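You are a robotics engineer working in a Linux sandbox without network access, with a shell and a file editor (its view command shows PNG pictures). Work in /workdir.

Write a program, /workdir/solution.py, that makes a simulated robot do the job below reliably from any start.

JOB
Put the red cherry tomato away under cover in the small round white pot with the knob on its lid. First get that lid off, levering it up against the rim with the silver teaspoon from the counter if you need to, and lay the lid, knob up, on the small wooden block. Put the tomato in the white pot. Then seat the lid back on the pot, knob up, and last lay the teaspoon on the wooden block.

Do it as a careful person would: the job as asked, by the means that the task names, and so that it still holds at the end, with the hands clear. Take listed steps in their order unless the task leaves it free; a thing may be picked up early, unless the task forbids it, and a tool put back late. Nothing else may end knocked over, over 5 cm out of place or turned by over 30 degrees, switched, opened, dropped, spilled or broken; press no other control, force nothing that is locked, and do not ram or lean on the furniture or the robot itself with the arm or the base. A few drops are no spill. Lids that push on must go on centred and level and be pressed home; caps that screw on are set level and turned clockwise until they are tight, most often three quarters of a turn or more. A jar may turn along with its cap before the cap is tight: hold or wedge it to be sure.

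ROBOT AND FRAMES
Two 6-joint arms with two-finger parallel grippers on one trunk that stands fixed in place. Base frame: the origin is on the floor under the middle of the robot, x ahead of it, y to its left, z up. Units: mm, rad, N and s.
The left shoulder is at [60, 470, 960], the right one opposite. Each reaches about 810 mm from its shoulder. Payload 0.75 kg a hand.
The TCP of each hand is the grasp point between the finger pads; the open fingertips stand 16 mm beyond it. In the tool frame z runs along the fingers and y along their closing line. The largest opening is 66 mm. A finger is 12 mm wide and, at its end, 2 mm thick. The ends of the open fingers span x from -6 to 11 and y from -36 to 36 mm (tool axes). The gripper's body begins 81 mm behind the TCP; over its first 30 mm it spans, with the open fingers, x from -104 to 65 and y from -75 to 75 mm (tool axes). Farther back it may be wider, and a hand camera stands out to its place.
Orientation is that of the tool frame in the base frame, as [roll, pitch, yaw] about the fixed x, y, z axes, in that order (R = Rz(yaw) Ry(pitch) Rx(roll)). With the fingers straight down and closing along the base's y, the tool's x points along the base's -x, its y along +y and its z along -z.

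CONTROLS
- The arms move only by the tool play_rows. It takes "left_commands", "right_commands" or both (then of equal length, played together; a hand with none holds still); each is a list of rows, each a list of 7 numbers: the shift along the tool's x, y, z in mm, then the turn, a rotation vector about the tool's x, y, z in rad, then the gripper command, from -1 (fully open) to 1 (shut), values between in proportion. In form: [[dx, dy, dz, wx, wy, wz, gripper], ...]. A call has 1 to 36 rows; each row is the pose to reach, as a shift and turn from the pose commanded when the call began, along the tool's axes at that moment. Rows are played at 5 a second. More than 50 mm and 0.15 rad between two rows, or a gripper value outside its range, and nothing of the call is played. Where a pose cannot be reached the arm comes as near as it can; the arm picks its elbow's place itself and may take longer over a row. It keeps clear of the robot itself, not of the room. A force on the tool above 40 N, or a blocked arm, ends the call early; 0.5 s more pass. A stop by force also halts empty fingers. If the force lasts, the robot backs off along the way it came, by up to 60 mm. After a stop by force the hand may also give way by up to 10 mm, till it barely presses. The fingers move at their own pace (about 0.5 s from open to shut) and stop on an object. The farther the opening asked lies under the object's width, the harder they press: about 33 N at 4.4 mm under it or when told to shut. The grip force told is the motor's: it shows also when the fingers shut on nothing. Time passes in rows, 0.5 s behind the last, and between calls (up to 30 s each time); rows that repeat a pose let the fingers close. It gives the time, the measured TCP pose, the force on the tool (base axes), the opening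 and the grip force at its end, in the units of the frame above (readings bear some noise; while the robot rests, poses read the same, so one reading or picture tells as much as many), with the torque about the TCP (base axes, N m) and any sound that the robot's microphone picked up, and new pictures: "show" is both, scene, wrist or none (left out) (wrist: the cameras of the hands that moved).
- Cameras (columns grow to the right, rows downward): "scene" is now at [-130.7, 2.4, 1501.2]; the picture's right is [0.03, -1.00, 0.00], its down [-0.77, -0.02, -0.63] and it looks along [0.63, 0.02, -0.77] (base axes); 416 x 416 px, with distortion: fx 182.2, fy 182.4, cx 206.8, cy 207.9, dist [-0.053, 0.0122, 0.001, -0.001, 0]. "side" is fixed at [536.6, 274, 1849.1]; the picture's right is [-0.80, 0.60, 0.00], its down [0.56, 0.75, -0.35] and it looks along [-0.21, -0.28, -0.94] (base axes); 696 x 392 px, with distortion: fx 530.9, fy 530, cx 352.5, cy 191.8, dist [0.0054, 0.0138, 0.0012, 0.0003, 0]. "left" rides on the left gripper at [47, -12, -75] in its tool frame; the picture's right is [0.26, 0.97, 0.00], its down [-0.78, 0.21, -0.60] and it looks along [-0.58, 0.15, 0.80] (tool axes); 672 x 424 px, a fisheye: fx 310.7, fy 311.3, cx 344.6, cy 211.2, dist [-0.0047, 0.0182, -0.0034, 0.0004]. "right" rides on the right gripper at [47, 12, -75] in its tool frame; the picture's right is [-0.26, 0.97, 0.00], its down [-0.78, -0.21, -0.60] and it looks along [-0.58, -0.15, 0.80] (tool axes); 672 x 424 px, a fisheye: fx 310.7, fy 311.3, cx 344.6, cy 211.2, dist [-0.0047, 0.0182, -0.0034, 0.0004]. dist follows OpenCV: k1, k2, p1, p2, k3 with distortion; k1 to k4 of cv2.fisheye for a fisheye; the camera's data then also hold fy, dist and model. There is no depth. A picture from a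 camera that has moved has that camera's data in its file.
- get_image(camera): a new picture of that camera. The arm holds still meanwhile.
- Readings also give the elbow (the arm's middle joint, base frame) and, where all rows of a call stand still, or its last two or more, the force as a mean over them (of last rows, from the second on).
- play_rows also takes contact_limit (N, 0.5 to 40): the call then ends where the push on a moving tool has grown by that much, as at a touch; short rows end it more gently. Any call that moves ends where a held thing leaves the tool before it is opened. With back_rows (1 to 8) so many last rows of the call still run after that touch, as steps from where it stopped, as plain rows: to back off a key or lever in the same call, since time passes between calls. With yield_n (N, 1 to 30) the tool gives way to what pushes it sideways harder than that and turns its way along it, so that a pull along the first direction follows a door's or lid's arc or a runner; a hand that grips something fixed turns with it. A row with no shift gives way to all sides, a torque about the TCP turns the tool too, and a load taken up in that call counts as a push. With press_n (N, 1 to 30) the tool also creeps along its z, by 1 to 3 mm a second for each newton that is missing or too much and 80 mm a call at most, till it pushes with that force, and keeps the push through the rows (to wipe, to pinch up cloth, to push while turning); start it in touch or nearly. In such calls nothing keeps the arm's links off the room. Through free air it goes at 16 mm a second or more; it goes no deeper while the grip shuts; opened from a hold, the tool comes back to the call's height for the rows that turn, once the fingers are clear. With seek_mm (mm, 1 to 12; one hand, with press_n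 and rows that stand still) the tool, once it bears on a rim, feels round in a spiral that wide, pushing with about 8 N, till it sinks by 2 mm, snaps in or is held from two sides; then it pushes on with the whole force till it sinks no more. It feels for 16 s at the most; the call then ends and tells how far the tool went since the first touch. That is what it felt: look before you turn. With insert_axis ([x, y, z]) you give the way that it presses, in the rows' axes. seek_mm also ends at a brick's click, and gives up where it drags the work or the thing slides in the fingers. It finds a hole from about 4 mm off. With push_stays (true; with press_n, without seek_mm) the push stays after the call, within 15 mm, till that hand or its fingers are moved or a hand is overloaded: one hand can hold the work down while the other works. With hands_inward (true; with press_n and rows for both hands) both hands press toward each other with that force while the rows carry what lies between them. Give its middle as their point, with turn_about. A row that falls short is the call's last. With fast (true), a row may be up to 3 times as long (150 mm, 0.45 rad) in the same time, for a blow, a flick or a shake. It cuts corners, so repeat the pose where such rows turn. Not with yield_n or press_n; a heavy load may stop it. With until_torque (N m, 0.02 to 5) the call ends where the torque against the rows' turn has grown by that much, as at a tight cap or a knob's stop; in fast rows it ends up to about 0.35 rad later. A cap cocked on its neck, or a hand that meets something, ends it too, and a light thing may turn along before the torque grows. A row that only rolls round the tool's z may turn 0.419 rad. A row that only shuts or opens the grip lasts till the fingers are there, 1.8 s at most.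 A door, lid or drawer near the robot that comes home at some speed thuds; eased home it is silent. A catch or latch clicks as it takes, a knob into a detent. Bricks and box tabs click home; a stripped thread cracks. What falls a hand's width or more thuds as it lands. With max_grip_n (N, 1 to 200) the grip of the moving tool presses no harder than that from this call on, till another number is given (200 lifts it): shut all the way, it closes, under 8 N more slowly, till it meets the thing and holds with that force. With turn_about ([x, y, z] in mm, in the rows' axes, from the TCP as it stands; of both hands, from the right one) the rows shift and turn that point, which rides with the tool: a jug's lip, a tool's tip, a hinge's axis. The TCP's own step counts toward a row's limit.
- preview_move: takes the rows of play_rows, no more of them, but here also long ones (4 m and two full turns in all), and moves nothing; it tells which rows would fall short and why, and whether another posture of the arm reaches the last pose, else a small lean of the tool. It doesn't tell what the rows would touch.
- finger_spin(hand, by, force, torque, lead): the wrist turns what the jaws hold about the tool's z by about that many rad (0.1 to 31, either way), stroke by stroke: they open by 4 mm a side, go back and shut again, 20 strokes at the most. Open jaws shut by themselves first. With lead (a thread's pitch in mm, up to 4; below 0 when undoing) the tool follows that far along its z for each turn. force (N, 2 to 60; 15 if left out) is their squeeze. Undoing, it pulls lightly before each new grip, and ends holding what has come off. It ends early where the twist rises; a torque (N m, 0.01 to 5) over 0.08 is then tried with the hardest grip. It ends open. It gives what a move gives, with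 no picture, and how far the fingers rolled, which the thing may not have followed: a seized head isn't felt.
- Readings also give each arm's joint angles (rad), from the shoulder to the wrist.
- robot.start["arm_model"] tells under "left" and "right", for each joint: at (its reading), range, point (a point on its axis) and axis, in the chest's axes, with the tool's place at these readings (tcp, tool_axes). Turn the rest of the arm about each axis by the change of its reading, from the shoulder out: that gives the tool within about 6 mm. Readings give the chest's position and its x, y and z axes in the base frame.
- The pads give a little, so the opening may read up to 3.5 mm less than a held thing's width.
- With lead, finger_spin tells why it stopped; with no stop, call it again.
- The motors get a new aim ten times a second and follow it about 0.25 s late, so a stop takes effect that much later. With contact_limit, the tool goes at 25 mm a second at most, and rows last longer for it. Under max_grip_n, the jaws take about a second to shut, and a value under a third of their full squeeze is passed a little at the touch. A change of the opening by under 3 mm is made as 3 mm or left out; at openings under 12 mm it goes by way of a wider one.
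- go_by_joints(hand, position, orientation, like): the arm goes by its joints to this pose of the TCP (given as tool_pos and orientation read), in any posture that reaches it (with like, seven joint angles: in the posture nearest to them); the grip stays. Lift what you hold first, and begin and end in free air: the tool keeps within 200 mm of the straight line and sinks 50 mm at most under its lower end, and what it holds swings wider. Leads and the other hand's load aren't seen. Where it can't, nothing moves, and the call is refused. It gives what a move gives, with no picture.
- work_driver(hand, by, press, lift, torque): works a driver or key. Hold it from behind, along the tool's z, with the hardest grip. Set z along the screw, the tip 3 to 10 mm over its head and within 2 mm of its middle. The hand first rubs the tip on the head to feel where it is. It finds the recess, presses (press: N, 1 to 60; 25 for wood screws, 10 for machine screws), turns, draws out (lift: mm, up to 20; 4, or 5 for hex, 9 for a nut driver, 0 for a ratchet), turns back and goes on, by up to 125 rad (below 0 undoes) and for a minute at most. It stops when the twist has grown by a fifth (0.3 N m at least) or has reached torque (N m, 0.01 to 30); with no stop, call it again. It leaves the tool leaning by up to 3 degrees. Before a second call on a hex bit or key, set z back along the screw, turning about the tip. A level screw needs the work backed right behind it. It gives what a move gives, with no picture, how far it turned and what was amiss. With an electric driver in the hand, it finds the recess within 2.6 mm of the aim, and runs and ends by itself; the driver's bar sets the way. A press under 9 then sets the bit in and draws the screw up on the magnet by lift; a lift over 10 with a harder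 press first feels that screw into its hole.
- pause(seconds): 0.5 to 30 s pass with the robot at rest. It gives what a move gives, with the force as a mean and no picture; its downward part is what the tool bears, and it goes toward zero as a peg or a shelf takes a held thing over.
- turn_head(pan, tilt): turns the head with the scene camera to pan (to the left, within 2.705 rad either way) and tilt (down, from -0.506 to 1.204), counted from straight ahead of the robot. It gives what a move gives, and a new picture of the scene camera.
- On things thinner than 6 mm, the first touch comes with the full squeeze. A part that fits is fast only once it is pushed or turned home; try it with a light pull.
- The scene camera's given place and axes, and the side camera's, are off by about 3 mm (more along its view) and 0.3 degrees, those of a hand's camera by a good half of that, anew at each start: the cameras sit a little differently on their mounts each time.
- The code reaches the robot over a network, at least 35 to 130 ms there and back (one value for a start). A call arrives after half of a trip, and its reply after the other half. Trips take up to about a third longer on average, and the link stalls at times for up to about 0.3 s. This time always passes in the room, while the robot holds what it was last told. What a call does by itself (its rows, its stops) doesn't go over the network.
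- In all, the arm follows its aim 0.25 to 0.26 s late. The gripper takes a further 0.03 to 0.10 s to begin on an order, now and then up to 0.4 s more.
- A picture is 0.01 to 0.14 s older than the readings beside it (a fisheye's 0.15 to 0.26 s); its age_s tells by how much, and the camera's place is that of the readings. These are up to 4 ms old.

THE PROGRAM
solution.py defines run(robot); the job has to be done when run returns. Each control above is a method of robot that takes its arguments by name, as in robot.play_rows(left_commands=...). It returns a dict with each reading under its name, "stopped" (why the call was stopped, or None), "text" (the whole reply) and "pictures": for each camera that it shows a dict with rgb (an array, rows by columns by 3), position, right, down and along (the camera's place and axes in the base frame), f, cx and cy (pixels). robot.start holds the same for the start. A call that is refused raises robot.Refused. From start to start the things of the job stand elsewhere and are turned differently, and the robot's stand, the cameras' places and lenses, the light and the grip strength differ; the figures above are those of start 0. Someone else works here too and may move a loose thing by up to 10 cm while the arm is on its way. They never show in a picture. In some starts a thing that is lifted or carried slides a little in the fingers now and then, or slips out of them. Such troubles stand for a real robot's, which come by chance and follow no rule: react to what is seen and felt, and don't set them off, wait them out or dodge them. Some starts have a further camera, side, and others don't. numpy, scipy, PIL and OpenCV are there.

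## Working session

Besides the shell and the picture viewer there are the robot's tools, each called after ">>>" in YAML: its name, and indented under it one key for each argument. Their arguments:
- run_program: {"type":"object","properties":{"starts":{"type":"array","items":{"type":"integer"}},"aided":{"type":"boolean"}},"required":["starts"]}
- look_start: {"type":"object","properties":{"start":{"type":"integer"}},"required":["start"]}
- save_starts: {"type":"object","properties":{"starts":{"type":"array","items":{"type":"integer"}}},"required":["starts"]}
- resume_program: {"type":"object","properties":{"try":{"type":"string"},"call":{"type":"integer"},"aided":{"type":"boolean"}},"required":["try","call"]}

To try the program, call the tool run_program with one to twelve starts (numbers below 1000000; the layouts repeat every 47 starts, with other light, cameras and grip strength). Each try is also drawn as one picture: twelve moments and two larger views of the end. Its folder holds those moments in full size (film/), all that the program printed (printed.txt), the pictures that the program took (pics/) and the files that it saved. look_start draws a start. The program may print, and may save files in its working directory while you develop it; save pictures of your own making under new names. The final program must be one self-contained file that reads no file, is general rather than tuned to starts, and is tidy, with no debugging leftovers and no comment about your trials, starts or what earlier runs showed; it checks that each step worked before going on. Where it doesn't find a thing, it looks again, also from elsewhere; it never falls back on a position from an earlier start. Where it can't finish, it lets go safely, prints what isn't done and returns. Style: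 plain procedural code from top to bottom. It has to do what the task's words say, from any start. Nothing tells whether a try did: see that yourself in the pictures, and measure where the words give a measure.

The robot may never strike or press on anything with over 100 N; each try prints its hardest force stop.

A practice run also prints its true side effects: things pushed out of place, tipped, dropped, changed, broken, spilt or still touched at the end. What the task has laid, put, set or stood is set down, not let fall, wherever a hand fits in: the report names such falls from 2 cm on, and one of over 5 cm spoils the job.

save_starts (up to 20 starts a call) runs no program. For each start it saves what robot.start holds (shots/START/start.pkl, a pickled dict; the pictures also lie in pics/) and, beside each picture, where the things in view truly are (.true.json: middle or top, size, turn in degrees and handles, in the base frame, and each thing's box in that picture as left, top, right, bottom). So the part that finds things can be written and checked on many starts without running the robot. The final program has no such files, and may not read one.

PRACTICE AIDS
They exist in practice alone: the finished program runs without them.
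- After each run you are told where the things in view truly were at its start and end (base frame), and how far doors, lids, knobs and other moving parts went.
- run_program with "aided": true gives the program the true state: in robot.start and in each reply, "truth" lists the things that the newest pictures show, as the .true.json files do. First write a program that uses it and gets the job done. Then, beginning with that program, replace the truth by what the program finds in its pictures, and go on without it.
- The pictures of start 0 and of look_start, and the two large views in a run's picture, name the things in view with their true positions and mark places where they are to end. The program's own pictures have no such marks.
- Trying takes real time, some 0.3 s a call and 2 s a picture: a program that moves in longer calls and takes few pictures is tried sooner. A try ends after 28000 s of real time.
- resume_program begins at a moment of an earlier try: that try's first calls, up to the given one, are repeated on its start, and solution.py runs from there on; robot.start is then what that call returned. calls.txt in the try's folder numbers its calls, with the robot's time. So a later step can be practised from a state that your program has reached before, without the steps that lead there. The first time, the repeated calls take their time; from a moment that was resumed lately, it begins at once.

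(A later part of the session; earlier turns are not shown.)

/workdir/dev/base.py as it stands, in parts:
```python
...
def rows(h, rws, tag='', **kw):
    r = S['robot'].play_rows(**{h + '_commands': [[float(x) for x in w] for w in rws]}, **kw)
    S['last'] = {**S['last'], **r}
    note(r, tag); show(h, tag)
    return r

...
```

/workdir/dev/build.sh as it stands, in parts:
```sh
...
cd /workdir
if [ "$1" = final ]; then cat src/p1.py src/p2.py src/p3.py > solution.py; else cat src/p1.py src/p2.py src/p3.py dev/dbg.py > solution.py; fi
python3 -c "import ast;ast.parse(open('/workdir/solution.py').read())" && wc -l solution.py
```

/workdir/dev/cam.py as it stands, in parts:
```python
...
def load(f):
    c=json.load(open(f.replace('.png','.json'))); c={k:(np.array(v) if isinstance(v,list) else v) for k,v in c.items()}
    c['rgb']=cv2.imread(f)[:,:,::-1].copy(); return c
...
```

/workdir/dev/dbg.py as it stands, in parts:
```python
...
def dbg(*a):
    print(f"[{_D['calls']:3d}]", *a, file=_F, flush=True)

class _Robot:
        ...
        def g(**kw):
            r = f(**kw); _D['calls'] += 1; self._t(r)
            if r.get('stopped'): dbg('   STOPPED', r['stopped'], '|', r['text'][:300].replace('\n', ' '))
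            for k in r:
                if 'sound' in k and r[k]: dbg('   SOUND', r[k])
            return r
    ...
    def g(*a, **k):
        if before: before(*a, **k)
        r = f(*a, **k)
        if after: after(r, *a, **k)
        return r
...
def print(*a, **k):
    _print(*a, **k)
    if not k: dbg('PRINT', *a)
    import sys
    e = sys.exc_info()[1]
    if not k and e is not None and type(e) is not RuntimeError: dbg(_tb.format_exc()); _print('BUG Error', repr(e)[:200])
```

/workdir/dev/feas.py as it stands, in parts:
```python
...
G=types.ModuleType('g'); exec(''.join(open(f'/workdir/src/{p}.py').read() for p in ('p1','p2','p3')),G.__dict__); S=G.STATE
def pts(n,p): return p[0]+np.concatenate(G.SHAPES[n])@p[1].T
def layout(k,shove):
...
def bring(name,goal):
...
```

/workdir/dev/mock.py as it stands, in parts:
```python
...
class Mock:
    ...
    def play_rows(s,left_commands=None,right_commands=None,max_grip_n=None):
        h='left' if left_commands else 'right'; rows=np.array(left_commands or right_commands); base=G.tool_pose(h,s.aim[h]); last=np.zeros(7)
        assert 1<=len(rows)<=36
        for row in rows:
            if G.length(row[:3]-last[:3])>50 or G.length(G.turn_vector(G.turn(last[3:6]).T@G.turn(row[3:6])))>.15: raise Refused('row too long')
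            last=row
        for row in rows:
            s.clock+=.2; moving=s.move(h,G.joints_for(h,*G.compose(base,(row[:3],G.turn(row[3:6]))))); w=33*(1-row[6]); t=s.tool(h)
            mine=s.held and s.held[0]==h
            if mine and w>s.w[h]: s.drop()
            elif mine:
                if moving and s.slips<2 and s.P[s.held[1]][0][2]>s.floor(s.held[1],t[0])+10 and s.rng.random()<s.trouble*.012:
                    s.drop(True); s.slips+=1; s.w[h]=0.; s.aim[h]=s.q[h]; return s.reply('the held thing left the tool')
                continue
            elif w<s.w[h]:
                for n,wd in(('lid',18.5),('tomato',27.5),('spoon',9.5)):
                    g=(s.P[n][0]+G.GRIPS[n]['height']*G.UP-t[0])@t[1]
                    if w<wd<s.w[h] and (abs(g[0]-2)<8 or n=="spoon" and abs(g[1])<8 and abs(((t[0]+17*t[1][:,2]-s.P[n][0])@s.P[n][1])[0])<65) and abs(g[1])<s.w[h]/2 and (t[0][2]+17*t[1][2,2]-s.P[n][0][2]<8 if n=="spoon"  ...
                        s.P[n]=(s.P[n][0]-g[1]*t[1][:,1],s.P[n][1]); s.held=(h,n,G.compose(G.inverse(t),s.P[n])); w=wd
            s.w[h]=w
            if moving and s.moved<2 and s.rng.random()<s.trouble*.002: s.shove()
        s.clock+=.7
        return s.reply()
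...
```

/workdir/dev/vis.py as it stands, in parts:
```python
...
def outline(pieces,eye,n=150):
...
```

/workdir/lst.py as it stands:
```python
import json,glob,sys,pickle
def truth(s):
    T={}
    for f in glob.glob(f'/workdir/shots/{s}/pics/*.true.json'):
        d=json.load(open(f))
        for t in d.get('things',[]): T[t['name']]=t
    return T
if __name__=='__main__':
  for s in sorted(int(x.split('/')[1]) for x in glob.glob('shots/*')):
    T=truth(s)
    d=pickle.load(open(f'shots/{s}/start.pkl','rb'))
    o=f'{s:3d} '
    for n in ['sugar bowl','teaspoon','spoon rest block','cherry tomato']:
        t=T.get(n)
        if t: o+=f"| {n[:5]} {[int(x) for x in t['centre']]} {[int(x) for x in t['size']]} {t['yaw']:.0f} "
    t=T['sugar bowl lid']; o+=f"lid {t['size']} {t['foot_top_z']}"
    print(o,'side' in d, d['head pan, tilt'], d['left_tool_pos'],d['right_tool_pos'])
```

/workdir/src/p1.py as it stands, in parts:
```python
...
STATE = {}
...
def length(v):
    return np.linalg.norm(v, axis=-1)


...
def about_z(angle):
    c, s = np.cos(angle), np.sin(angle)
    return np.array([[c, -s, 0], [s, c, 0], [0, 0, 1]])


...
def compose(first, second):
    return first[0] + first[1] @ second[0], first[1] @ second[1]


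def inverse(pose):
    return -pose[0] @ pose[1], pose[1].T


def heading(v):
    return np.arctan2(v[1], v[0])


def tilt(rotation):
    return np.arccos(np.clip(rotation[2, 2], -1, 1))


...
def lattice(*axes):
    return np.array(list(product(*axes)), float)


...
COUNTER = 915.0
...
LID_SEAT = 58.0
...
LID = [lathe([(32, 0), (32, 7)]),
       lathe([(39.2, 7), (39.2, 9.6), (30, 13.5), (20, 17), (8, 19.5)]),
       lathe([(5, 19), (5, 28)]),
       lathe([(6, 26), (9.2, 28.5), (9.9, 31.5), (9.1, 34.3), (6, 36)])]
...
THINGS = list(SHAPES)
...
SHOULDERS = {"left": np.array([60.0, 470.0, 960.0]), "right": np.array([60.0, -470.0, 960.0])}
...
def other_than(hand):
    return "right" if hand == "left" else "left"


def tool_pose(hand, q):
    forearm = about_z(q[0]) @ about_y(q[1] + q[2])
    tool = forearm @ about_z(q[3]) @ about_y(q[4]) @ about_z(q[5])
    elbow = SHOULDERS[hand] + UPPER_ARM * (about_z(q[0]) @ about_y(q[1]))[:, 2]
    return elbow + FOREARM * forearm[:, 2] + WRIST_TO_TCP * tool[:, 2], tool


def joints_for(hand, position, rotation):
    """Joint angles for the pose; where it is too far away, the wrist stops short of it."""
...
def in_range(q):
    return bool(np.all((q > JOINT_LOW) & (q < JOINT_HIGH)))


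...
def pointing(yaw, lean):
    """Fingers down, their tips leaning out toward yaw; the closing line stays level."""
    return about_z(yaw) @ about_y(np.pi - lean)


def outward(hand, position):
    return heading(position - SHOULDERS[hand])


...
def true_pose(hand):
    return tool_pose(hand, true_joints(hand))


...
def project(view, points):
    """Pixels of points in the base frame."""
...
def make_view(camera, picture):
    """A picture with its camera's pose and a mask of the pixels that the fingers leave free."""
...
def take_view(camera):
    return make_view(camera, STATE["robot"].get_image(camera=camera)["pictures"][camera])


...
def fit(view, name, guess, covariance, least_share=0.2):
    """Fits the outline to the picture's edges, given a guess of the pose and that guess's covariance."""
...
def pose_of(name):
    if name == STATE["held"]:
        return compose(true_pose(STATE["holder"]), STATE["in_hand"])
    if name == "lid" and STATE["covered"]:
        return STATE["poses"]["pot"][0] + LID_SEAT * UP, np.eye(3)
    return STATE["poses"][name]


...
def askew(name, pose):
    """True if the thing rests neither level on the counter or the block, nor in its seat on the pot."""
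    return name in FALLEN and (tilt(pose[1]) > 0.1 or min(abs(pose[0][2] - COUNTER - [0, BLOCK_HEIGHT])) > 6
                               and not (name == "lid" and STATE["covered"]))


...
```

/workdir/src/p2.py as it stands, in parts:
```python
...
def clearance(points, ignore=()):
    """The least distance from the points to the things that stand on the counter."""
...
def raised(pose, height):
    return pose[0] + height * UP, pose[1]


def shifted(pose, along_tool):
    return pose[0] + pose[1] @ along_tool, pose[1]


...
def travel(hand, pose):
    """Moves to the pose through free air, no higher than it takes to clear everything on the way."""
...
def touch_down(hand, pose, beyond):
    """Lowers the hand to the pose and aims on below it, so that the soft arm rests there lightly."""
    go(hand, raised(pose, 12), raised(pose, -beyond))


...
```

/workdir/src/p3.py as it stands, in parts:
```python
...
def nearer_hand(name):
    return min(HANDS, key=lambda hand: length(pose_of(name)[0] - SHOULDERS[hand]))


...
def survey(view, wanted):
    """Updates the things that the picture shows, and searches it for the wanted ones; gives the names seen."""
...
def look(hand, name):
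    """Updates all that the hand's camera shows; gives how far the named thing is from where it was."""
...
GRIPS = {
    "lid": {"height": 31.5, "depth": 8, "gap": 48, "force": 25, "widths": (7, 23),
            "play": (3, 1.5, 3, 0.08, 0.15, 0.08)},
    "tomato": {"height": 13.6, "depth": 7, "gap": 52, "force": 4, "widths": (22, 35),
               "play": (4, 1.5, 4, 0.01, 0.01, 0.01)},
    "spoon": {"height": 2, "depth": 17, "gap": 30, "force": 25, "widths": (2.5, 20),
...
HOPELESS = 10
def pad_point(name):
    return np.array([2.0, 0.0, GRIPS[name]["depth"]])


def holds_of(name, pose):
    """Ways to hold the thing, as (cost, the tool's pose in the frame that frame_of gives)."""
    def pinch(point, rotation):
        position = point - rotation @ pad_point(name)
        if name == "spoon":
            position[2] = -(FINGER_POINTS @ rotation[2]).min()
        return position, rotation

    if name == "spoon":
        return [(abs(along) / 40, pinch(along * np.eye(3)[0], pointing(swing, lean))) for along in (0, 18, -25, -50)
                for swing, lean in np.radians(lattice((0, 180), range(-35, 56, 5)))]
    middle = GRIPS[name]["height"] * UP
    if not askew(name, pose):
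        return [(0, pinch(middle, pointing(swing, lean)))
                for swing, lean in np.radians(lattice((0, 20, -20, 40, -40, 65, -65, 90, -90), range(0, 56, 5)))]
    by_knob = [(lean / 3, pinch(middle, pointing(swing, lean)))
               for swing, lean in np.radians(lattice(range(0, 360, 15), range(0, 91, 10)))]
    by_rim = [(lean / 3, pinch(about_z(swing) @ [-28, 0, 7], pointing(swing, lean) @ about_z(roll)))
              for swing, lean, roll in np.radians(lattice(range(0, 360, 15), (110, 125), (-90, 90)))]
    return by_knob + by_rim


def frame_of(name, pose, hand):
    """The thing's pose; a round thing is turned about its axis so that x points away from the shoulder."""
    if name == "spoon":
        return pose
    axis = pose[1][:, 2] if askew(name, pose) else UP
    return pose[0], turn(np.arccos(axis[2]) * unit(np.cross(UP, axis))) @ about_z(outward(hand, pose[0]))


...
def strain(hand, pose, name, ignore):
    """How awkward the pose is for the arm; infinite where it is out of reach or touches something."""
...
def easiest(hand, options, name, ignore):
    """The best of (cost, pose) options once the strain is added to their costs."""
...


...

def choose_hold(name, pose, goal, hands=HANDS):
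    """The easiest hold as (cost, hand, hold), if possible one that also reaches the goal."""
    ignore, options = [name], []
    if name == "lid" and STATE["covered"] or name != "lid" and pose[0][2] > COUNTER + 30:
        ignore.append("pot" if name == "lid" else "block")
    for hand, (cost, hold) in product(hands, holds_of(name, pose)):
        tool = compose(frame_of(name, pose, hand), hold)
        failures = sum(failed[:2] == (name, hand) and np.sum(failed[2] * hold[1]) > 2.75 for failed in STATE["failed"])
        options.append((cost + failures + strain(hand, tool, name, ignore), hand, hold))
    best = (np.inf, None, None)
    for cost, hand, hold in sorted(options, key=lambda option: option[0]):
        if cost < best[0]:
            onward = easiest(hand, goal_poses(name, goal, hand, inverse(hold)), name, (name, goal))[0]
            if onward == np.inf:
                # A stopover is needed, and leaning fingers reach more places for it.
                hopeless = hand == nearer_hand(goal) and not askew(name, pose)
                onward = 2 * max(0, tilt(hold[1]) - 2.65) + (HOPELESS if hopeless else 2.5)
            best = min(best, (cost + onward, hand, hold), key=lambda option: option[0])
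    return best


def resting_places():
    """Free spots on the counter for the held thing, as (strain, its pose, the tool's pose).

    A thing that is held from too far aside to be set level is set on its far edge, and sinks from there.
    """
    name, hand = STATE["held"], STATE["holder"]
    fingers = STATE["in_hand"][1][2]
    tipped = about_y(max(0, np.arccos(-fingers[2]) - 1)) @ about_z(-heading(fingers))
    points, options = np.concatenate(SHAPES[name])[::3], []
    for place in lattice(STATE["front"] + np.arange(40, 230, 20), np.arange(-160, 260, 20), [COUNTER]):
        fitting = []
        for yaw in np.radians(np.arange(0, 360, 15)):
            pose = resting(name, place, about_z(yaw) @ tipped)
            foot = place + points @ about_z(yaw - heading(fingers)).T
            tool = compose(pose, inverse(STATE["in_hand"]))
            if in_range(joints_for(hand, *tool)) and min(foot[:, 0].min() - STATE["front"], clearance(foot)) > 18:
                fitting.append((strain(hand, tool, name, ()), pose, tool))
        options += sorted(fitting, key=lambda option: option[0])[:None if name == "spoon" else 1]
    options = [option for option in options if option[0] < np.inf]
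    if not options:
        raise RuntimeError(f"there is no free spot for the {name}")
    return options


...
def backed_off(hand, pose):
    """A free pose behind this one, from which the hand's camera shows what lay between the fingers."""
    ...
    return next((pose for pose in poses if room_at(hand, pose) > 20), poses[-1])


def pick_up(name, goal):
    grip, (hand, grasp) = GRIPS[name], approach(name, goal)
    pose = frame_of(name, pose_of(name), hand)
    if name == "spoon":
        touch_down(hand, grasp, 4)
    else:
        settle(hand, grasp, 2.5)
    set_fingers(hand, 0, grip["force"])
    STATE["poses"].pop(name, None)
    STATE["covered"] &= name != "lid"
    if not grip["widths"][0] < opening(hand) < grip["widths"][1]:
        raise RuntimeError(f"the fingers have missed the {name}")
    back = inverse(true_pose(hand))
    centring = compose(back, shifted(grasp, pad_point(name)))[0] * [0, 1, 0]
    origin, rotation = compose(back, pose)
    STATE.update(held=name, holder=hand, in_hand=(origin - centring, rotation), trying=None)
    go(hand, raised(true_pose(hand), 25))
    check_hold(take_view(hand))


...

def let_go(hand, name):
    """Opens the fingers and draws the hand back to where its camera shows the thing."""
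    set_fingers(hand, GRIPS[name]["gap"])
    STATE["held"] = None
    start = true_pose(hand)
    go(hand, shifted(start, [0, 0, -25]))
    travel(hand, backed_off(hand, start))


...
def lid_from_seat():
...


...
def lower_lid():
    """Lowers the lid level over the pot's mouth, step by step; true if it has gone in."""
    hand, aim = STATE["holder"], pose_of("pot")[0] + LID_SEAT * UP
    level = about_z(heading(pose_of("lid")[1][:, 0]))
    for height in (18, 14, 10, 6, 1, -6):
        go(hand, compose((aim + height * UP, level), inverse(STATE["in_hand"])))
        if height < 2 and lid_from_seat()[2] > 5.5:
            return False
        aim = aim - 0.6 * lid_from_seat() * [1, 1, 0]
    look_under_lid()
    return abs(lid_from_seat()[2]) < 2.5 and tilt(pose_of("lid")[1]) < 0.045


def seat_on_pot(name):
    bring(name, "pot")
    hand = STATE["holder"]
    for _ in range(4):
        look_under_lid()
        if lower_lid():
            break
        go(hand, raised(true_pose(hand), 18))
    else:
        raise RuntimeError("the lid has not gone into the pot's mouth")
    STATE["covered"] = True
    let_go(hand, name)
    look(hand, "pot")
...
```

```bash
cd /workdir; cat > dev/cock.py <<'E'
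import sys,glob,pickle,numpy as np,cv2,os
exec(''.join(open(f'/workdir/src/{p}.py').read() for p in('p1','p2','p3'))); np.set_printoptions(suppress=True,linewidth=200)
if not os.path.exists('/tmp/cock.pkl'):
    C=[]
    for f in sorted(glob.glob('/workdir/runs/01[01457]_*/log.pkl')):
        try: V=pickle.load(open(f,'rb'))['views']
        except Exception: continue
        for i in range(1,len(V)-1):
            S=V[i]['state']
            if V[i-1]['state']['held']=='lid' and S['held'] is None and S['covered'] and V[i]['camera']!='scene':
                S['readings'].pop('text',None); C.append((f.split('/')[3],i,{k:V[i][k] for k in('camera','pic','png','state')},V[i]['truth']['sugar bowl lid']['centre'][2]))
    pickle.dump(C,open('/tmp/cock.pkl','wb'))
C=pickle.load(open('/tmp/cock.pkl','rb')); ims=[]; ok=[]
for run,i,v,z in C:
    STATE.clear(); STATE.update(pickle.loads(pickle.dumps(v['state'])))
    view=make_view(v['camera'],{**v['pic'],'rgb':cv2.imdecode(v['png'],1)})
    survey(view,['pot']); STATE['covered']=False; seat=raised(pose_of('pot'),LID_SEAT); STATE['poses']['lid']=seat
    p=fit(view,'pot',pose_of('pot'),np.diag([3,3,1,.006,.006,.5])**2)
    if p: STATE['poses']['pot']=p['pose']
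    seat=raised(pose_of('pot'),LID_SEAT)
    f=fit(view,'lid',seat,np.diag([2,2,4,.08,.08,.5])**2,0.06)
    r=(180-np.degrees(tilt(view['tool'][1])),p['share'] if p else 0,f['share'],f['quality'],f['pose'][0][2]-seat[0][2],np.degrees(tilt(f['pose'][1])),f['covariance'][2,2]**.5) if f else np.full(7,np.nan)
    if z>993 or not f or abs(r[4])>1.5 or r[5]>3: print(run,i,z,np.round(r,2))
    if z<993: ok.append(r)
    if z>993 and f:
        im=view['rgb'].copy()
        for u in project(view,outline(LID,f['pose'],view['eye'],60)[0]): cv2.circle(im,(int(u[0]),int(u[1])),1,(0,200,0),-1)
        c=project(view,seat[0]).astype(int); ims.append(cv2.getRectSubPix(im,(260,260),(int(c[0]),int(c[1]))))
ok=np.array(ok); print(len(ok),np.nanmean(ok,0).round(2),np.nanstd(ok,0).round(2),np.nanmin(ok,0).round(2),np.nanmax(ok,0).round(2))
cv2.imwrite('/tmp/s.png',np.hstack(ims[:6])[...,::-1])
E
python3 dev/cock.py | cut -c1-250
```

```text
010_start14 28 991.0 [nan nan nan nan nan nan nan]
010_start17 24 991.0 [nan nan nan nan nan nan nan]
010_start4 24 991.0 [nan nan nan nan nan nan nan]
010_start7 24 991.0 [nan nan nan nan nan nan nan]
011_start11 27 991.0 [nan nan nan nan nan nan nan]
011_start13 24 991.0 [nan nan nan nan nan nan nan]
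011_start18 24 991.0 [nan nan nan nan nan nan nan]
011_start19 24 991.0 [nan nan nan nan nan nan nan]
011_start2 25 991.0 [nan nan nan nan nan nan nan]
011_start5 24 991.0 [nan nan nan nan nan nan nan]
011_start59 24 991.0 [nan nan nan nan nan nan nan]
011_start8 29 991.0 [nan nan nan nan nan nan nan]
014_start101 39 991.0 [nan nan nan nan nan nan nan]
014_start102 40 991.0 [nan nan nan nan nan nan nan]
014_start96 39 991.0 [nan nan nan nan nan nan nan]
014_start98 39 991.0 [nan nan nan nan nan nan nan]
014_start99 39 991.0 [nan nan nan nan nan nan nan]
015_start0 46 991.0 [nan nan nan nan nan nan nan]
015_start15 9 991.0 [nan nan nan nan nan nan nan]
015_start15 23 991.0 [nan nan nan nan nan nan nan]
015_start15 32 991.0 [nan nan nan nan nan nan nan]
015_start15 46 991.0 [nan nan nan nan nan nan nan]
015_start15 60 991.0 [nan nan nan nan nan nan nan]
015_start95 70 991.0 [nan nan nan nan nan nan nan]
017_start0 17 996.0 [30.85  0.53  0.35  0.78  3.95  6.81  1.32]
017_start0 44 996.0 [30.42  0.52  0.42  0.91  5.61  9.34  1.24]
017_start104 43 996.0 [48.83  0.61  0.46  0.82  3.19  7.84  0.65]
017_start15 9 991.0 [nan nan nan nan nan nan nan]
017_start15 17 996.0 [nan nan nan nan nan nan nan]
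017_start15 29 991.0 [nan nan nan nan nan nan nan]
017_start15 38 991.0 [nan nan nan nan nan nan nan]
017_start15 46 996.0 [nan nan nan nan nan nan nan]
017_start15 56 991.0 [nan nan nan nan nan nan nan]
017_start95 17 996.0 [40.09  0.56  0.37  0.79  2.97  8.    0.97]
017_start95 45 996.0 [39.76  0.56  0.48  0.93  7.01  8.5   0.92]
64 [39.5   0.56  0.32  0.81  0.04  0.5   1.02] [11.49  0.04  0.16  0.12  0.3   0.23  0.39] [25.08  0.51  0.06  0.48 -0.59  0.1   0.31] [70.13  0.62  0.57  0.93  0.55  1.24  1.68]
```

View /tmp/s.png

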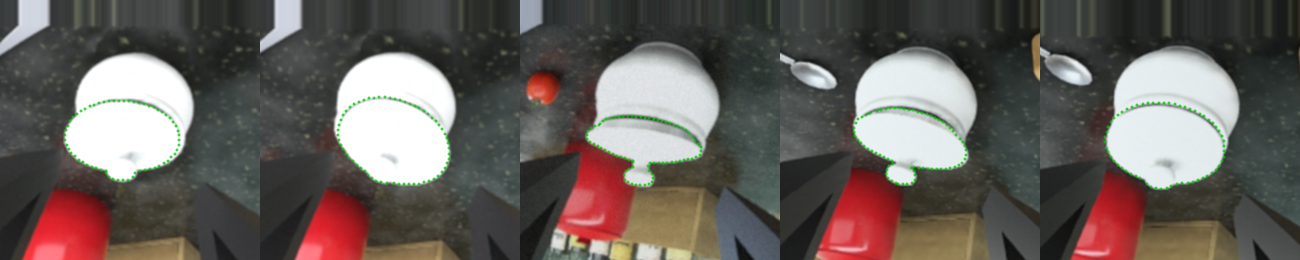

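```bash
cd /workdir; python3 - <<'E'
s=open('src/p3.py').read()
s=s.replace('''    return abs(lid_from_seat()[2]) < 2.5 and tilt(pose_of("lid")[1]) < 0.045

''','''    return abs(lid_from_seat()[2]) < 2.5


def lid_is_cocked(hand):
    """True if a look from aside shows the lid leaning on the pot's rim."""
    knob = raised(pose_of("lid"), GRIPS["lid"]["height"])[0]
    travel(hand, backed_off(hand, (knob, pointing(outward(hand, knob), 0.75))))
    look(hand, "pot")
    view, seat = take_view(hand), pose_of("lid")
    STATE["covered"] = False
    fitted = fit(view, "lid", seat, np.diag([2, 2, 4, 0.08, 0.08, 0.5]) ** 2, least_share=0.06)
    STATE["covered"] = True
    return bool(fitted) and tilt(fitted["pose"][1]) > 0.06

''')
s=s.replace('''    let_go(hand, name)
    look(hand, "pot")
''','''    let_go(hand, name)
    if lid_is_cocked(hand):
        raise RuntimeError("the lid is not level on the pot")
''')
open('src/p3.py','w').write(s)
s=open('dev/cock.py').read()
s=s.replace("STATE['poses']['lid']=seat\n","\n").replace("p=fit(view,'pot',pose_of('pot'),np.diag([3,3,1,.006,.006,.5])**2)","p=None").replace("if z>993 or not f or","if z>993 or f and").replace("abs(r[4])>1.5 or r[5]>3","r[5]>2")
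open('dev/cock.py','w').write(s)
E
python3 dev/cock.py | cut -c1-250 & timeout 300 python3 dev/mock.py 10 | cut -c1-200; wait; grep "CHOOSE spoon\|STOPOVER" /tmp/mock/m10/dbg.txt | head -8 | cut -c1-150; grep "CHOOSE spoon\|STOPOVER" runs/014_start104/dbg.txt | cut -c1-150; cat dev/feas.py
```

```text
017_start0 17 996.0 [30.85  0.    0.36  0.78  3.94  7.28  1.32]
017_start0 44 996.0 [30.42  0.    0.41  0.91  5.57  9.26  1.25]
017_start104 43 996.0 [48.83  0.    0.47  0.79  3.13  7.88  0.64]
017_start15 17 996.0 [nan nan nan nan nan nan nan]
017_start15 46 996.0 [nan nan nan nan nan nan nan]
017_start95 17 996.0 [40.09  0.    0.38  0.81  3.01  8.4   0.96]
017_start95 45 996.0 [39.76  0.    0.49  0.93  7.02  8.47  0.92]
64 [39.5   0.    0.34  0.84  0.16  0.42  1.01] [11.49  0.    0.14  0.08  0.22  0.16  0.38] [25.08  0.    0.12  0.65 -0.29  0.09  0.3 ] [70.13  0.    0.57  0.93  0.55  0.82  1.56]

10 FAIL {'lid': 973.0, 'tomato': 923.0, 'spoon': 915.0} 814s real 79 []  ['no hand can bring the spoon to the block', 'no hand can bring the spoon to the block', 'no hand can bring the spoon to the bl
[ 75] CHOOSE spoon block 3.21 right lean 25 world 25 pad [0. 0. 3.] q [ 0.64  0.83  0.91  0.38  1.16 -1.04]
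[ 86] STOPOVER [494. -45. 934.]
[ 92] CHOOSE spoon block 3.30 right lean 30 world 30 pad [0. 0. 3.] q [ 0.64  0.93  0.76  0.46  1.17 -1.08]
[101] STOPOVER [494. -47. 933.]
[107] CHOOSE spoon block 3.29 right lean 30 world 30 pad [0. 0. 3.] q [ 0.64  0.93  0.77  0.46  1.16 -1.07]
[116] STOPOVER [494. -47. 934.]
[122] CHOOSE spoon block 3.29 right lean 30 world 30 pad [0. 0. 3.] q [ 0.64  0.93  0.77  0.46  1.16 -1.07]
[131] STOPOVER [494. -46. 934.]
[178] CHOOSE spoon block 3.21 right lean 25 world 25 pad [0. 0. 3.] q [ 0.64  0.85  0.88  0.38  1.17 -1.04]
[189] STOPOVER [451.  -9. 933.]
[195] CHOOSE spoon block 1.19 left lean 25 world 25 pad [0. 0. 3.] q [-0.78  0.92  0.75 -0.31  1.15  0.81]
"""Planner-level feasibility over random layouts with shoves. usage: feas.py first last [shove]"""
import sys,types,time,numpy as np
np.set_printoptions(suppress=True,precision=0)
G=types.ModuleType('g'); exec(''.join(open(f'/workdir/src/{p}.py').read() for p in ('p1','p2','p3')),G.__dict__); S=G.STATE
def pts(n,p): return p[0]+np.concatenate(G.SHAPES[n])@p[1].T
def layout(k,shove):
    q=np.random.default_rng(k); pot=np.array([q.uniform(405,575),q.uniform(0,135),915.])
    if pot[0]>520: pot[1]=q.uniform(0,80)
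    P={'pot':(pot,np.eye(3)),'crock':(pot+[160,-210,0],np.eye(3))}; S.update(poses=P,held=None,covered=False,failed=[],holder=None)
    for n,lo,hi,c in(('block',(-75,138),(40,225),25),('spoon',(-115,-182),(-43,-37),28),('tomato',(-90,-400),(70,-114),30)):
        while 1:
            p=(pot+np.r_[q.uniform(lo,hi),0],G.about_z(q.uniform(0,6.28)))
            if G.clearance(pts(n,p))>c and pts(n,p)[:,0].min()>pot[0]-165 and p[0][0]<560: P[n]=p; break
    S['front']=min(pts(n,p)[:,0].min() for n,p in P.items())
    if shove:
        n=['spoon','tomato','pot','block'][k%4]; old=P.pop(n)
        for _ in range(200):
            a=q.uniform(0,6.28); p=(old[0]+q.uniform(40,100)*np.array([np.cos(a),np.sin(a),0]),G.about_z(q.uniform(-.5,.5))@old[1])
            if G.clearance(pts(n,p))>15 and pts(n,p)[:,0].min()>pot[0]-165: old=p; break
        P[n]=old
    S['covered']=True
def bring(name,goal):
    log=[]
    for _ in range(4):
        pose=G.pose_of(name); cost,*hold=G.choose_hold(name,pose,goal)
        if cost==np.inf: return None,log+['unreachable']
        log.append(f"{hold[0][0]}{180-np.degrees(G.tilt(hold[1][1])):.0f}@{pose[0][:2]}{np.degrees(G.heading(pose[1][:,0])):.0f}")
        S.update(held=name,holder=hold[0],in_hand=G.inverse(hold[1])); S['poses'].pop(name,None); S['covered']&=name!='lid'
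        c,t=G.easiest(hold[0],G.goal_poses(name,goal,hold[0],S['in_hand']),name,(goal,))
        if c<np.inf: S['held']=None; return G.compose(t,S['in_hand']),log
        try: t=G.stopover(name,goal)
        except RuntimeError: return None,log+['no spot']
        p=G.compose(t,S['in_hand']); S['poses'][name]=(np.r_[p[0][:2],915.],G.about_z(G.heading(p[1][:,0]))); S['held']=None
    return None,log+['loop']
if __name__=='__main__':
    import os
    if 'FL' in os.environ: G.GRIPS['spoon']['far lean']=float(os.environ['FL'])
    shove=len(sys.argv)>3; relays={}; worst=0
    for k in range(int(sys.argv[1]),int(sys.argv[2])):
        layout(k,shove)
        for name,goal in(('lid','block'),('tomato','pot'),('lid','pot'),('spoon','block')):
            t0=time.time(); p,log=bring(name,goal); worst=max(worst,time.time()-t0)
            if p is None: print(k,name,goal,'pot',S['poses']['pot'][0][:2],'block',S['poses']['block'][0][:2],'front',round(S['front']),log[:3],log[-1],flush=True); break
            if len(log)>1: relays[name,len(log)]=relays.get((name,len(log)),0)+1
            if goal=='block': S['poses'][name]=p
            S['covered']=name=='lid' and goal=='pot'
    print(relays,'worst time',round(worst,1))
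```

```bash
cd /workdir; python3 - <<'E'
s=open('src/p3.py').read()
s=s.replace('''                # A stopover is needed, and leaning fingers reach more places for it.
                hopeless = hand == nearer_hand(goal) and not askew(name, pose)
                onward = 2 * max(0, tilt(hold[1]) - 2.65) + (HOPELESS if hopeless else 2.5)
''','''                hopeless = hand == nearer_hand(goal) and not askew(name, pose)
                onward = strain_across(name, hand, hold) + (HOPELESS if hopeless else 2.5)
''')
s=s.replace('''def choose_hold(''','''def strain_across(name, hand, hold):
    """How awkward the hold is for a stopover on the other hand's side of the counter."""
    place = np.array([STATE["front"] + 50, -0.1 * SHOULDERS[hand][1], COUNTER])
    options = [(0, compose((place, about_z(yaw)), hold)) for yaw in np.radians(np.arange(0, 360, 30))]
    return min(3, easiest(hand, options, name, THINGS)[0])


def choose_hold(''')
s=s.replace('np.arange(40, 230, 20), np.arange(-160, 260, 20)','np.r_[30:70:10, 70:230:20], np.arange(-160, 260, 20)')
s=s.replace('''            if in_range(joints_for(hand, *tool)) and min(foot[:, 0].min() - STATE["front"], clearance(foot)) > 18:
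                fitting.append((strain(hand, tool, name, ()), pose, tool))
''','''            margin = foot[:, 0].min() - STATE["front"]
            if margin > 12 and in_range(joints_for(hand, *tool)) and clearance(foot) > 15:
                fitting.append((strain(hand, tool, name, ()) + max(0, 1 - margin / 40), pose, tool))
''')
open('src/p3.py','w').write(s)
s=open('dev/feas.py').read()
s=s.replace("    for n,lo,hi,c in(","    front=S['front']=min(452,pot[0]-q.uniform(110,142)); inside=lambda n,p: p[0][0]>front+{'spoon':28,'tomato':40,'block':50,'pot':60}[n] and pts(n,p)[:,0].min()>front-(18 if n=='spoon' else 5)\n    for n,lo,hi,c in(")
s=s.replace("pts(n,p)[:,0].min()>pot[0]-165","inside(n,p)").replace("    S['front']=min(pts(n,p)[:,0].min() for n,p in P.items())\n","")
open('dev/feas.py','w').write(s)
E
timeout 550 python3 dev/feas.py 0 70 s | cut -c1-220 & timeout 300 python3 dev/mock.py 10,1 | cut -c1-200; timeout 450 python3 dev/feas.py 100 160 | cut -c1-220; wait
```

```text
10 1 
{('spoon', 2): 25, ('tomato', 2): 5} worst time 3.5
30 spoon block pot [408.  32.] block [438. 264.] front 332 ['r20@[373. -88.]-128', 'r20@[ 442. -140.]150', 'r20@[ 442. -140.]150'] loop
46 spoon block pot [490.  31.] block [490. 223.] front 429 ['r35@[ 467. -124.]-57', 'r35@[ 499. -160.]-45', 'r35@[ 519. -140.]-30'] loop
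{('spoon', 2): 25, ('tomato', 2): 4} worst time 14.4
```

```bash
cd /workdir; python3 - <<'E'
s=open('src/p3.py').read()
s=s.replace('''    place = np.array([STATE["front"] + 50, -0.1 * SHOULDERS[hand][1], COUNTER])
''','''    places = lattice([STATE["front"] + 50], SHOULDERS[other_than(hand)][1] * np.arange(0.1, 0.35, 0.05), [COUNTER])
    place = next((place for place in places if clearance(place[None], [name]) > 40), places[0])
''')
open('src/p3.py','w').write(s)
E
timeout 550 python3 dev/feas.py 0 70 s | cut -c1-220 & timeout 550 python3 dev/feas.py 70 140 s | cut -c1-220; wait
```

```text
46 spoon block pot [490.  31.] block [490. 223.] front 429 ['r35@[ 467. -124.]-57', 'r35@[ 499. -160.]-45', 'r35@[ 519. -140.]-30'] loop
{('spoon', 2): 24, ('tomato', 2): 4} worst time 14.1
72 spoon block pot [547.  19.] block [555. 184.] front 434 ['unreachable'] unreachable
86 spoon block pot [444. -40.] block [477. 194.] front 380 ['r20@[ 464. -139.]145', 'r20@[ 470. -160.]-30', 'r20@[ 470. -160.]-30'] loop
100 spoon block pot [547.  23.] block [539. 213.] front 436 ['unreachable'] unreachable
109 tomato pot pot [497. 114.] block [461. 304.] front 363 ['unreachable'] unreachable
{('spoon', 2): 26, ('tomato', 2): 8} worst time 7.2
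```

```bash
cd /workdir; python3 - <<'E'
import sys; sys.path.insert(0,'dev'); sys.argv=['x']
from feas import *
for k,n in((72,'spoon'),(100,'spoon'),(109,'tomato'),(86,'spoon')):
    layout(k,True); p=S['poses'][n]
    print(k,n,p[0],np.degrees(G.heading(p[1][:,0])).round(),'crock',S['poses']['crock'][0],'d',[G.length((p[0]-G.SHOULDERS[h])[:2]).round() for h in G.HANDS],'clear',round(G.clearance(pts(n,p),[n])))
E
grep -h "not where\|does not stay" runs/01[014]_*/printed.txt | sort | uniq -c; python3 - <<'E'
import pickle,glob,numpy as np
for f in sorted(glob.glob('/workdir/runs/0[01][0-9]_*/log.pkl')):
    if f.split('/')[3][:3] not in('009','010','011','014'): continue
    try: V=pickle.load(open(f,'rb'))['views']
    except Exception: continue
    for a,b in zip(V,V[1:]):
        for n in('sugar bowl','spoon rest block','cherry tomato','teaspoon'):
            if n in a['truth'] and n in b['truth']:
                p,q=np.array(a['truth'][n]['centre']),np.array(b['truth'][n]['centre'])
                if np.linalg.norm(p-q)>15 and abs(p[2]-q[2])<2 and p[2]<950 and not({a['state']['held'],b['state']['held']}&{n.split()[-1].replace('teaspoon','spoon')}): print(f.split('/')[3],n,p,q-p,b['truth'][n]['yaw']-a['truth'][n]['yaw'],b['call'])
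E
```

```text
72 spoon [ 534. -100.  915.] -66.0 crock [ 707. -191.  915.] d [np.float64(742.0), np.float64(601.0)] clear 18
100 spoon [548. -75. 915.] 147.0 crock [ 707. -187.  915.] d [np.float64(732.0), np.float64(627.0)] clear 23
109 tomato [597.  38. 915.] 63.0 crock [657. -96. 915.] d [np.float64(689.0), np.float64(739.0)] clear 64
86 spoon [ 464. -139.  915.] 145.0 crock [ 670. -186.  915.] d [np.float64(731.0), np.float64(522.0)] clear 13
      1 laying the lid on the block: the lid is not where it was
010_start10 teaspoon [481. -70. 918.] [  7. -79.   0.] 0.0 75
010_start14 teaspoon [385.  58. 918.] [ -7. -64.   0.] 1.0 87
010_start3 teaspoon [428. -53. 918.] [ 27. -62.   0.] -2.0 75
010_start6 teaspoon [476. -61. 918.] [-5. 57.  0.] 0.0 90
011_start19 teaspoon [368. -52. 918.] [64.  0.  0.] 0.0 24
014_start101 teaspoon [367. -83. 918.] [ 49. -22.   0.] 0.0 116
014_start95 teaspoon [402.  11. 918.] [ 54. -66.   0.] 0.0 243
```

```bash
cd /workdir; cat > dev/feas2.py <<'E'
"""Spoon step on the real layouts with the spoon shoved. usage: feas2.py first last"""
import sys; sys.path[:0]=['/workdir','/workdir/dev']
from feas import *
from lst import truth
FR=[348,398,298,348,348,348,398,298,348,348,448,348,298,348,348,298,348,298,298,298]
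NM={'pot':'sugar bowl','block':'spoon rest block','spoon':'teaspoon'}
n=0; st={}
for k in range(int(sys.argv[1]),int(sys.argv[2])):
    L=[10,1,6,0,3,4,5,8,9,11,13,14,16,10,1,6,7,12,15,10][k%20]; T=truth(L); q=np.random.default_rng(k)
    P={a:(np.r_[T[b]['centre'][:2],915.],G.about_z(np.radians(T[b]['yaw']))) for a,b in NM.items()}
    P['crock']=(np.array([FR[L]+302,{298:-171,348:-150,398:-179,448:-209}[FR[L]],915.]),np.eye(3))
    if 'salt crock' in T: P['crock']=(np.r_[T['salt crock']['centre'][:2],915.],np.eye(3))
    old=P.pop('spoon'); S.update(poses=P,held=None,covered=True,failed=[],holder=None,front=FR[L])
    for _ in range(500):
        a=q.uniform(0,6.28); p=(old[0]+q.uniform(50,100)*np.array([np.cos(a),np.sin(a),0]),old[1])
        if G.clearance(pts('spoon',p))>8 and p[0][0]>FR[L]+25 and pts('spoon',p)[:,0].min()>FR[L]-20: break
    P['spoon']=p; r,log=bring('spoon','block'); st[len(log) if r else 0]=st.get(len(log) if r else 0,0)+1
    if r is None: print(k,'L',L,p[0][:2],round(T['teaspoon']['yaw']),log[:3],log[-1],flush=True)
print(st)
E
timeout 280 python3 dev/feas2.py 0 120 | cut -c1-160 & timeout 280 python3 dev/feas2.py 120 240 | cut -c1-160; wait
python3 - <<'E'
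s=open('src/p3.py').read()
s=s.replace('''        return [(abs(along) / 40, pinch(along * np.eye(3)[0], pointing(swing, lean))) for along in (0, 18, -25, -50)
                for swing, lean in np.radians(lattice((0, 180), range(-35, 56, 5)))]
''','''        return [(abs(along) / 40 + 4 * abs(skew), pinch(along * np.eye(3)[0], pointing(end + skew, lean)))
                for end, skew, lean in np.radians(lattice((0, 180), (0, -25, 25), range(-35, 56, 5)))
                for along in (0, 18, -25, -50)]
''')
s=s.replace('''def pick_up(name, goal):''','''def squared_up(pose, grasp):
    """The spoon's pose once the closing pads have turned it parallel to themselves."""
    pad = shifted(grasp, pad_point("spoon"))[0]
    twist = about_z((heading(grasp[1][:, 1]) - heading(pose[1][:, 0])) % np.pi - np.pi / 2)
    return pad + twist @ (pose[0] - pad), twist @ pose[1]


def pick_up(name, goal):''')
s=s.replace('''        touch_down(hand, grasp, 4)
    else:''','''        touch_down(hand, grasp, 4)
        pose = squared_up(pose, grasp)
    else:''')
open('src/p3.py','w').write(s)
s=open('dev/feas.py').read()
s=s.replace("S.update(held=name,holder=hold[0],in_hand=G.inverse(hold[1]))","t=G.compose(G.frame_of(name,pose,hold[0]),hold[1]); S.update(held=name,holder=hold[0],in_hand=G.compose(G.inverse(t),G.squared_up(pose,t)) if name=='spoon' else G.inverse(hold[1]))")
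open('dev/feas.py','w').write(s)
s=open('dev/mock.py').read()
s=s.replace("s.P[n]=(s.P[n][0]-g[1]*t[1][:,1],s.P[n][1]);","s.P[n]=G.squared_up(s.P[n],t) if n=='spoon' else s.P[n]; g=(s.P[n][0]+G.GRIPS[n]['height']*G.UP-t[0])@t[1]; s.P[n]=(s.P[n][0]-g[1]*t[1][:,1],s.P[n][1]);").replace('n=="spoon" and abs(g[1])<8 and','n=="spoon" and abs(((t[0]+17*t[1][:,2]-s.P[n][0])@s.P[n][1])[1])<8 and').replace("and abs(g[1])<s.w[h]/2 and","and (n=='spoon' or abs(g[1])<s.w[h]/2) and")
open('dev/mock.py','w').write(s)
E
echo AFTER; timeout 290 python3 dev/feas2.py 0 100 | cut -c1-160 & timeout 290 python3 dev/feas2.py 120 220 | cut -c1-160; wait
```

```text
135 L 6 [ 556. -119.] 104 ['unreachable'] unreachable
142 L 6 [531. -53.] 104 ['unreachable'] unreachable
149 L 11 [445.  -3.] -54 ['unreachable'] unreachable
150 L 13 [496. -40.] -58 ['unreachable'] unreachable
152 L 16 [519.  -1.] -172 ['unreachable'] unreachable
162 L 6 [556. -59.] 104 ['unreachable'] unreachable
191 L 14 [439. 115.] -98 ['unreachable'] unreachable
195 L 6 [529. -49.] 104 ['unreachable'] unreachable
200 L 10 [527. -14.] -90 ['unreachable'] unreachable
{2: 58, 1: 53, 0: 9}
29 L 11 [462. -11.] -54 ['unreachable'] unreachable
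82 L 6 [569. -63.] 104 ['unreachable'] unreachable
{2: 64, 1: 54, 0: 2}
AFTER
{2: 49, 1: 51}
{2: 51, 1: 49}
```

```bash
cd /workdir; cat > dev/drop2.py <<'E'


# ======================================================== development: let the tomato and the spoon go once on their way
_G = {'left': {'tomato': 1, 'spoon': 1}, 'from': None, 'name': None}
_getattr = _Robot.__getattr__
def _getattr2(self, n):
    f = _getattr(self, n)
    if n != 'play_rows': return f
    def g(**kw):
        hand = 'left' if 'left_commands' in kw else 'right'; rows = kw[hand + '_commands']; name = STATE['held']
        if name != _G['name']: _G.update(name=name, at=None)
        if _G['left'].get(name) and 'block' in STATE['poses'] and 'pot' in STATE['poses']:
            goal = pose_of('pot' if name == 'tomato' else 'block')[0]
            if _G['at'] is None:
                rng = np.random.default_rng(int(pose_of('pot')[0].sum() * 1e4))
                _G['at'] = rng.uniform(25, length((goal - pose_of(name)[0])[:2]) - 10 if name == 'tomato' else 130)
            base = tool_pose(hand, STATE['aims'][hand] + STATE['offsets'][hand][:6])
            for k, row in enumerate(rows):
                if length((base[0] + base[1] @ row[:3] - goal)[:2]) < _G['at']:
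                    _G['left'][name] -= 1
                    f(**{hand + '_commands': rows[:k + 1] + [rows[k][:6] + [-0.3]] * 3})
                    r = f(**{hand + '_commands': [[0, 0, 0, 0, 0, 0, 1]] * 8})
                    dbg('INDUCED DROP', name, round(_G['at']), true_pose(hand)[0].round())
                    return {**r, 'stopped': 'induced drop'}
        return f(**kw)
    return g
_Robot.__getattr__ = _getattr2
_holds_of = holds_of
def holds_of(name, pose):
    H = _holds_of(name, pose)
    if name == 'spoon' and _G['left']['spoon']: return [(c, h) for c, h in H if abs(h[1][0, 1]) > 0.2]
    return H
E
cat src/p1.py src/p2.py src/p3.py dev/dbg.py dev/drop2.py > solution.py; (EXTRA=/workdir/dev/drop2.py timeout 300 python3 dev/mock.py 3,4 | cut -c1-400) & timeout 300 python3 dev/mock.py 10,12,15 | cut -c1-300; wait
```

```text
10 12 15 

3 OK   273s real 25 ['FALL tomato 52->915', 'FALL spoon 150->915']  ['the right arm was stopped: induced drop', 'the left arm was stopped: induced drop']

4 OK   400s real 82 ['FALL tomato 88->915', 'FALL spoon 78->955']  ['the right arm was stopped: induced drop', 'the left arm was stopped: induced drop', 'the fingers have missed the spoon', 'the fingers have missed the spoon', 'the fingers have missed the spoon', 'the fingers have missed the spoon', 'the fingers have missed the spoon', 'laying the teaspoon on the block']
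```

```bash
cd /workdir; grep -B7 "INDUCED DROP spoon" /tmp/mock/m3/dbg.txt | cut -c1-130; echo; grep -A45 "INDUCED DROP spoon" /tmp/mock/m4/dbg.txt | grep -v "pot  \|VIEW" | cut -c1-150
```

```text
[106]   move left n8 to [417.4 -51.5 929.1] e [ 0.2 -0.2  4. ] dq [ 0 -6  0  0  0  0] s [ 1  1  1  1 -1 -1] F [0 0 0]
[107]   fingers left 0 -> 9.5 f 0
[108]   move left n5 to [417.5 -51.7 958.1] e [-0.1 -0.   0.3] dq [ 0 -1  0  0  0  0] s [ 1 -1 -1 -1  1  1] F [0 0 0]
[109] VIEW 37 left [417.5 -51.7 958.4] lean 40
[109]    HOLD spoon q0.95 s0.59 grip pt [ 2.9  0.1 18.2] up [-0.645 -0.007 -0.764] tilt 0.0 at [426.9 -53.1 940.7] err [-1.2  0.1 
[109] LINE_UP spoon block
[110] VIEW 38 left [417.5 -51.7 958.4] lean 40
[112] INDUCED DROP spoon 59 [417. -52. 958.]

[112] INDUCED DROP spoon 66 [ 460.  168. 1049.]
[112] PRINT laying the teaspoon on the block: the left arm was stopped: induced drop
[112] RECOVER
[113]   fingers left 20 -> 20.0 f 0
[114]   move left n6 to [ 462.   173.1 1083.8] e [-4.2  4.5 19.8] dq [  2 -54  25   1 -16  -2] s [ 1  1 -1  1  1 -1] F [0 0 0]
[117]   move left n14 to [ 290.   451.2 1155. ] e [-0.1 -0.1  0.2] dq [ 0 -1  0  0  0  0] s [ 1 -1  1 -1  1  1] F [0 0 0]
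[119]    block  q0.98 s1.00 at [465.5 236.9 915.1] err [ 0.5 -1.1  0.1] -0deg 
[119]    spoon  q0.66 s1.00 at [506.4 183.2 915. ] err [ 44.7  10.3 -40. ] 6deg 
[119] PICK_UP spoon block
[119] CHOOSE spoon block 2.17 left lean 5 world 5 pad [18.  0.  1.] q [-0.53  1.    0.55 -0.05  1.66  2.46]
[120]   fingers left 30 -> 30.0 f 0
[122]   move left n34 to [ 523.9  216.1 1006.2] e [-1.4  0.7 -0.7] dq [  0 -13  26   0 -12   1] s [-1  1 -1 -1  1  1] F [0 0 0]
[123]    block  q0.74 s0.64 at [465.3 236.9 915.1] err [ 0.3 -1.1  0.1] -0deg 
[124]    spoon  q0.65 s1.00 at [506.5 183.2 915. ] err [ 44.8  10.4 -40. ] 6deg 
[124]    block  q0.99 s0.89 at [465.2 237.1 915.1] err [ 0.2 -0.9  0.1] -0deg 
[125]   move left n2 to [526.  186.8 967.1] e [-1.3  0.3 -0.4] dq [ -1 -13  26   0 -14   1] s [-1  1 -1 -1 -1 -1] F [0 0 0]
[126]    block  q0.80 s0.39 at [465.2 237.1 915.1] err [ 0.2 -0.9  0.1] -0deg REJECTED
[127]    spoon  q0.65 s1.00 at [506.5 183.3 915. ] err [ 44.8  10.4 -40. ] 6deg 
[127]    block  q0.99 s0.89 at [465.1 237.1 915.2] err [ 0.1 -0.9  0.2] -0deg 
[127] TOUCH_DOWN left
[128]   move left n7 to [523.8 185.9 928.6] e [-1.2  0.3  3.1] dq [  0 -15  17  -1  -9   0] s [-1 -1  1 -1 -1  1] F [0 0 0]
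[129]   fingers left 0 -> 0.0 f 0
[129] PRINT laying the teaspoon on the block: the fingers have missed the spoon
[129] RECOVER
[130]   fingers left 20 -> 20.0 f 0
[131]   move left n6 to [522.6 186.1 966.7] e [-1.2  0.7 -0.4] dq [  0 -12  23   0 -12   0] s [-1  1 -1 -1  1 -1] F [0 0 0]
[135]   move left n41 to [ 290.   451.2 1155. ] e [-0.2 -0.   0.2] dq [ 0 -1  0  0  0  0] s [ 1 -1  1  1  1 -1] F [0 0 0]
[137]    block  q0.98 s1.00 at [465.  237.2 915.2] err [ 0.  -0.8  0.2] -0deg 
[137]    spoon  q0.66 s1.00 at [506.4 183.2 915. ] err [ 44.7  10.3 -40. ] 6deg 
[137] PICK_UP spoon block
[137] CHOOSE spoon block 2.19 left lean 5 world 5 pad [18.  0.  1.] q [-0.53  1.02  0.51 -0.05  1.68 -0.68]
[138]   fingers left 30 -> 30.0 f 0
[139]   move left n15 to [ 493.1  186.4 1031.1] e [-1.6  1.1 -0.7] dq [  0 -13  27   0 -11   2] s [-1  1 -1 -1  1 -1] F [0 0 0]
```

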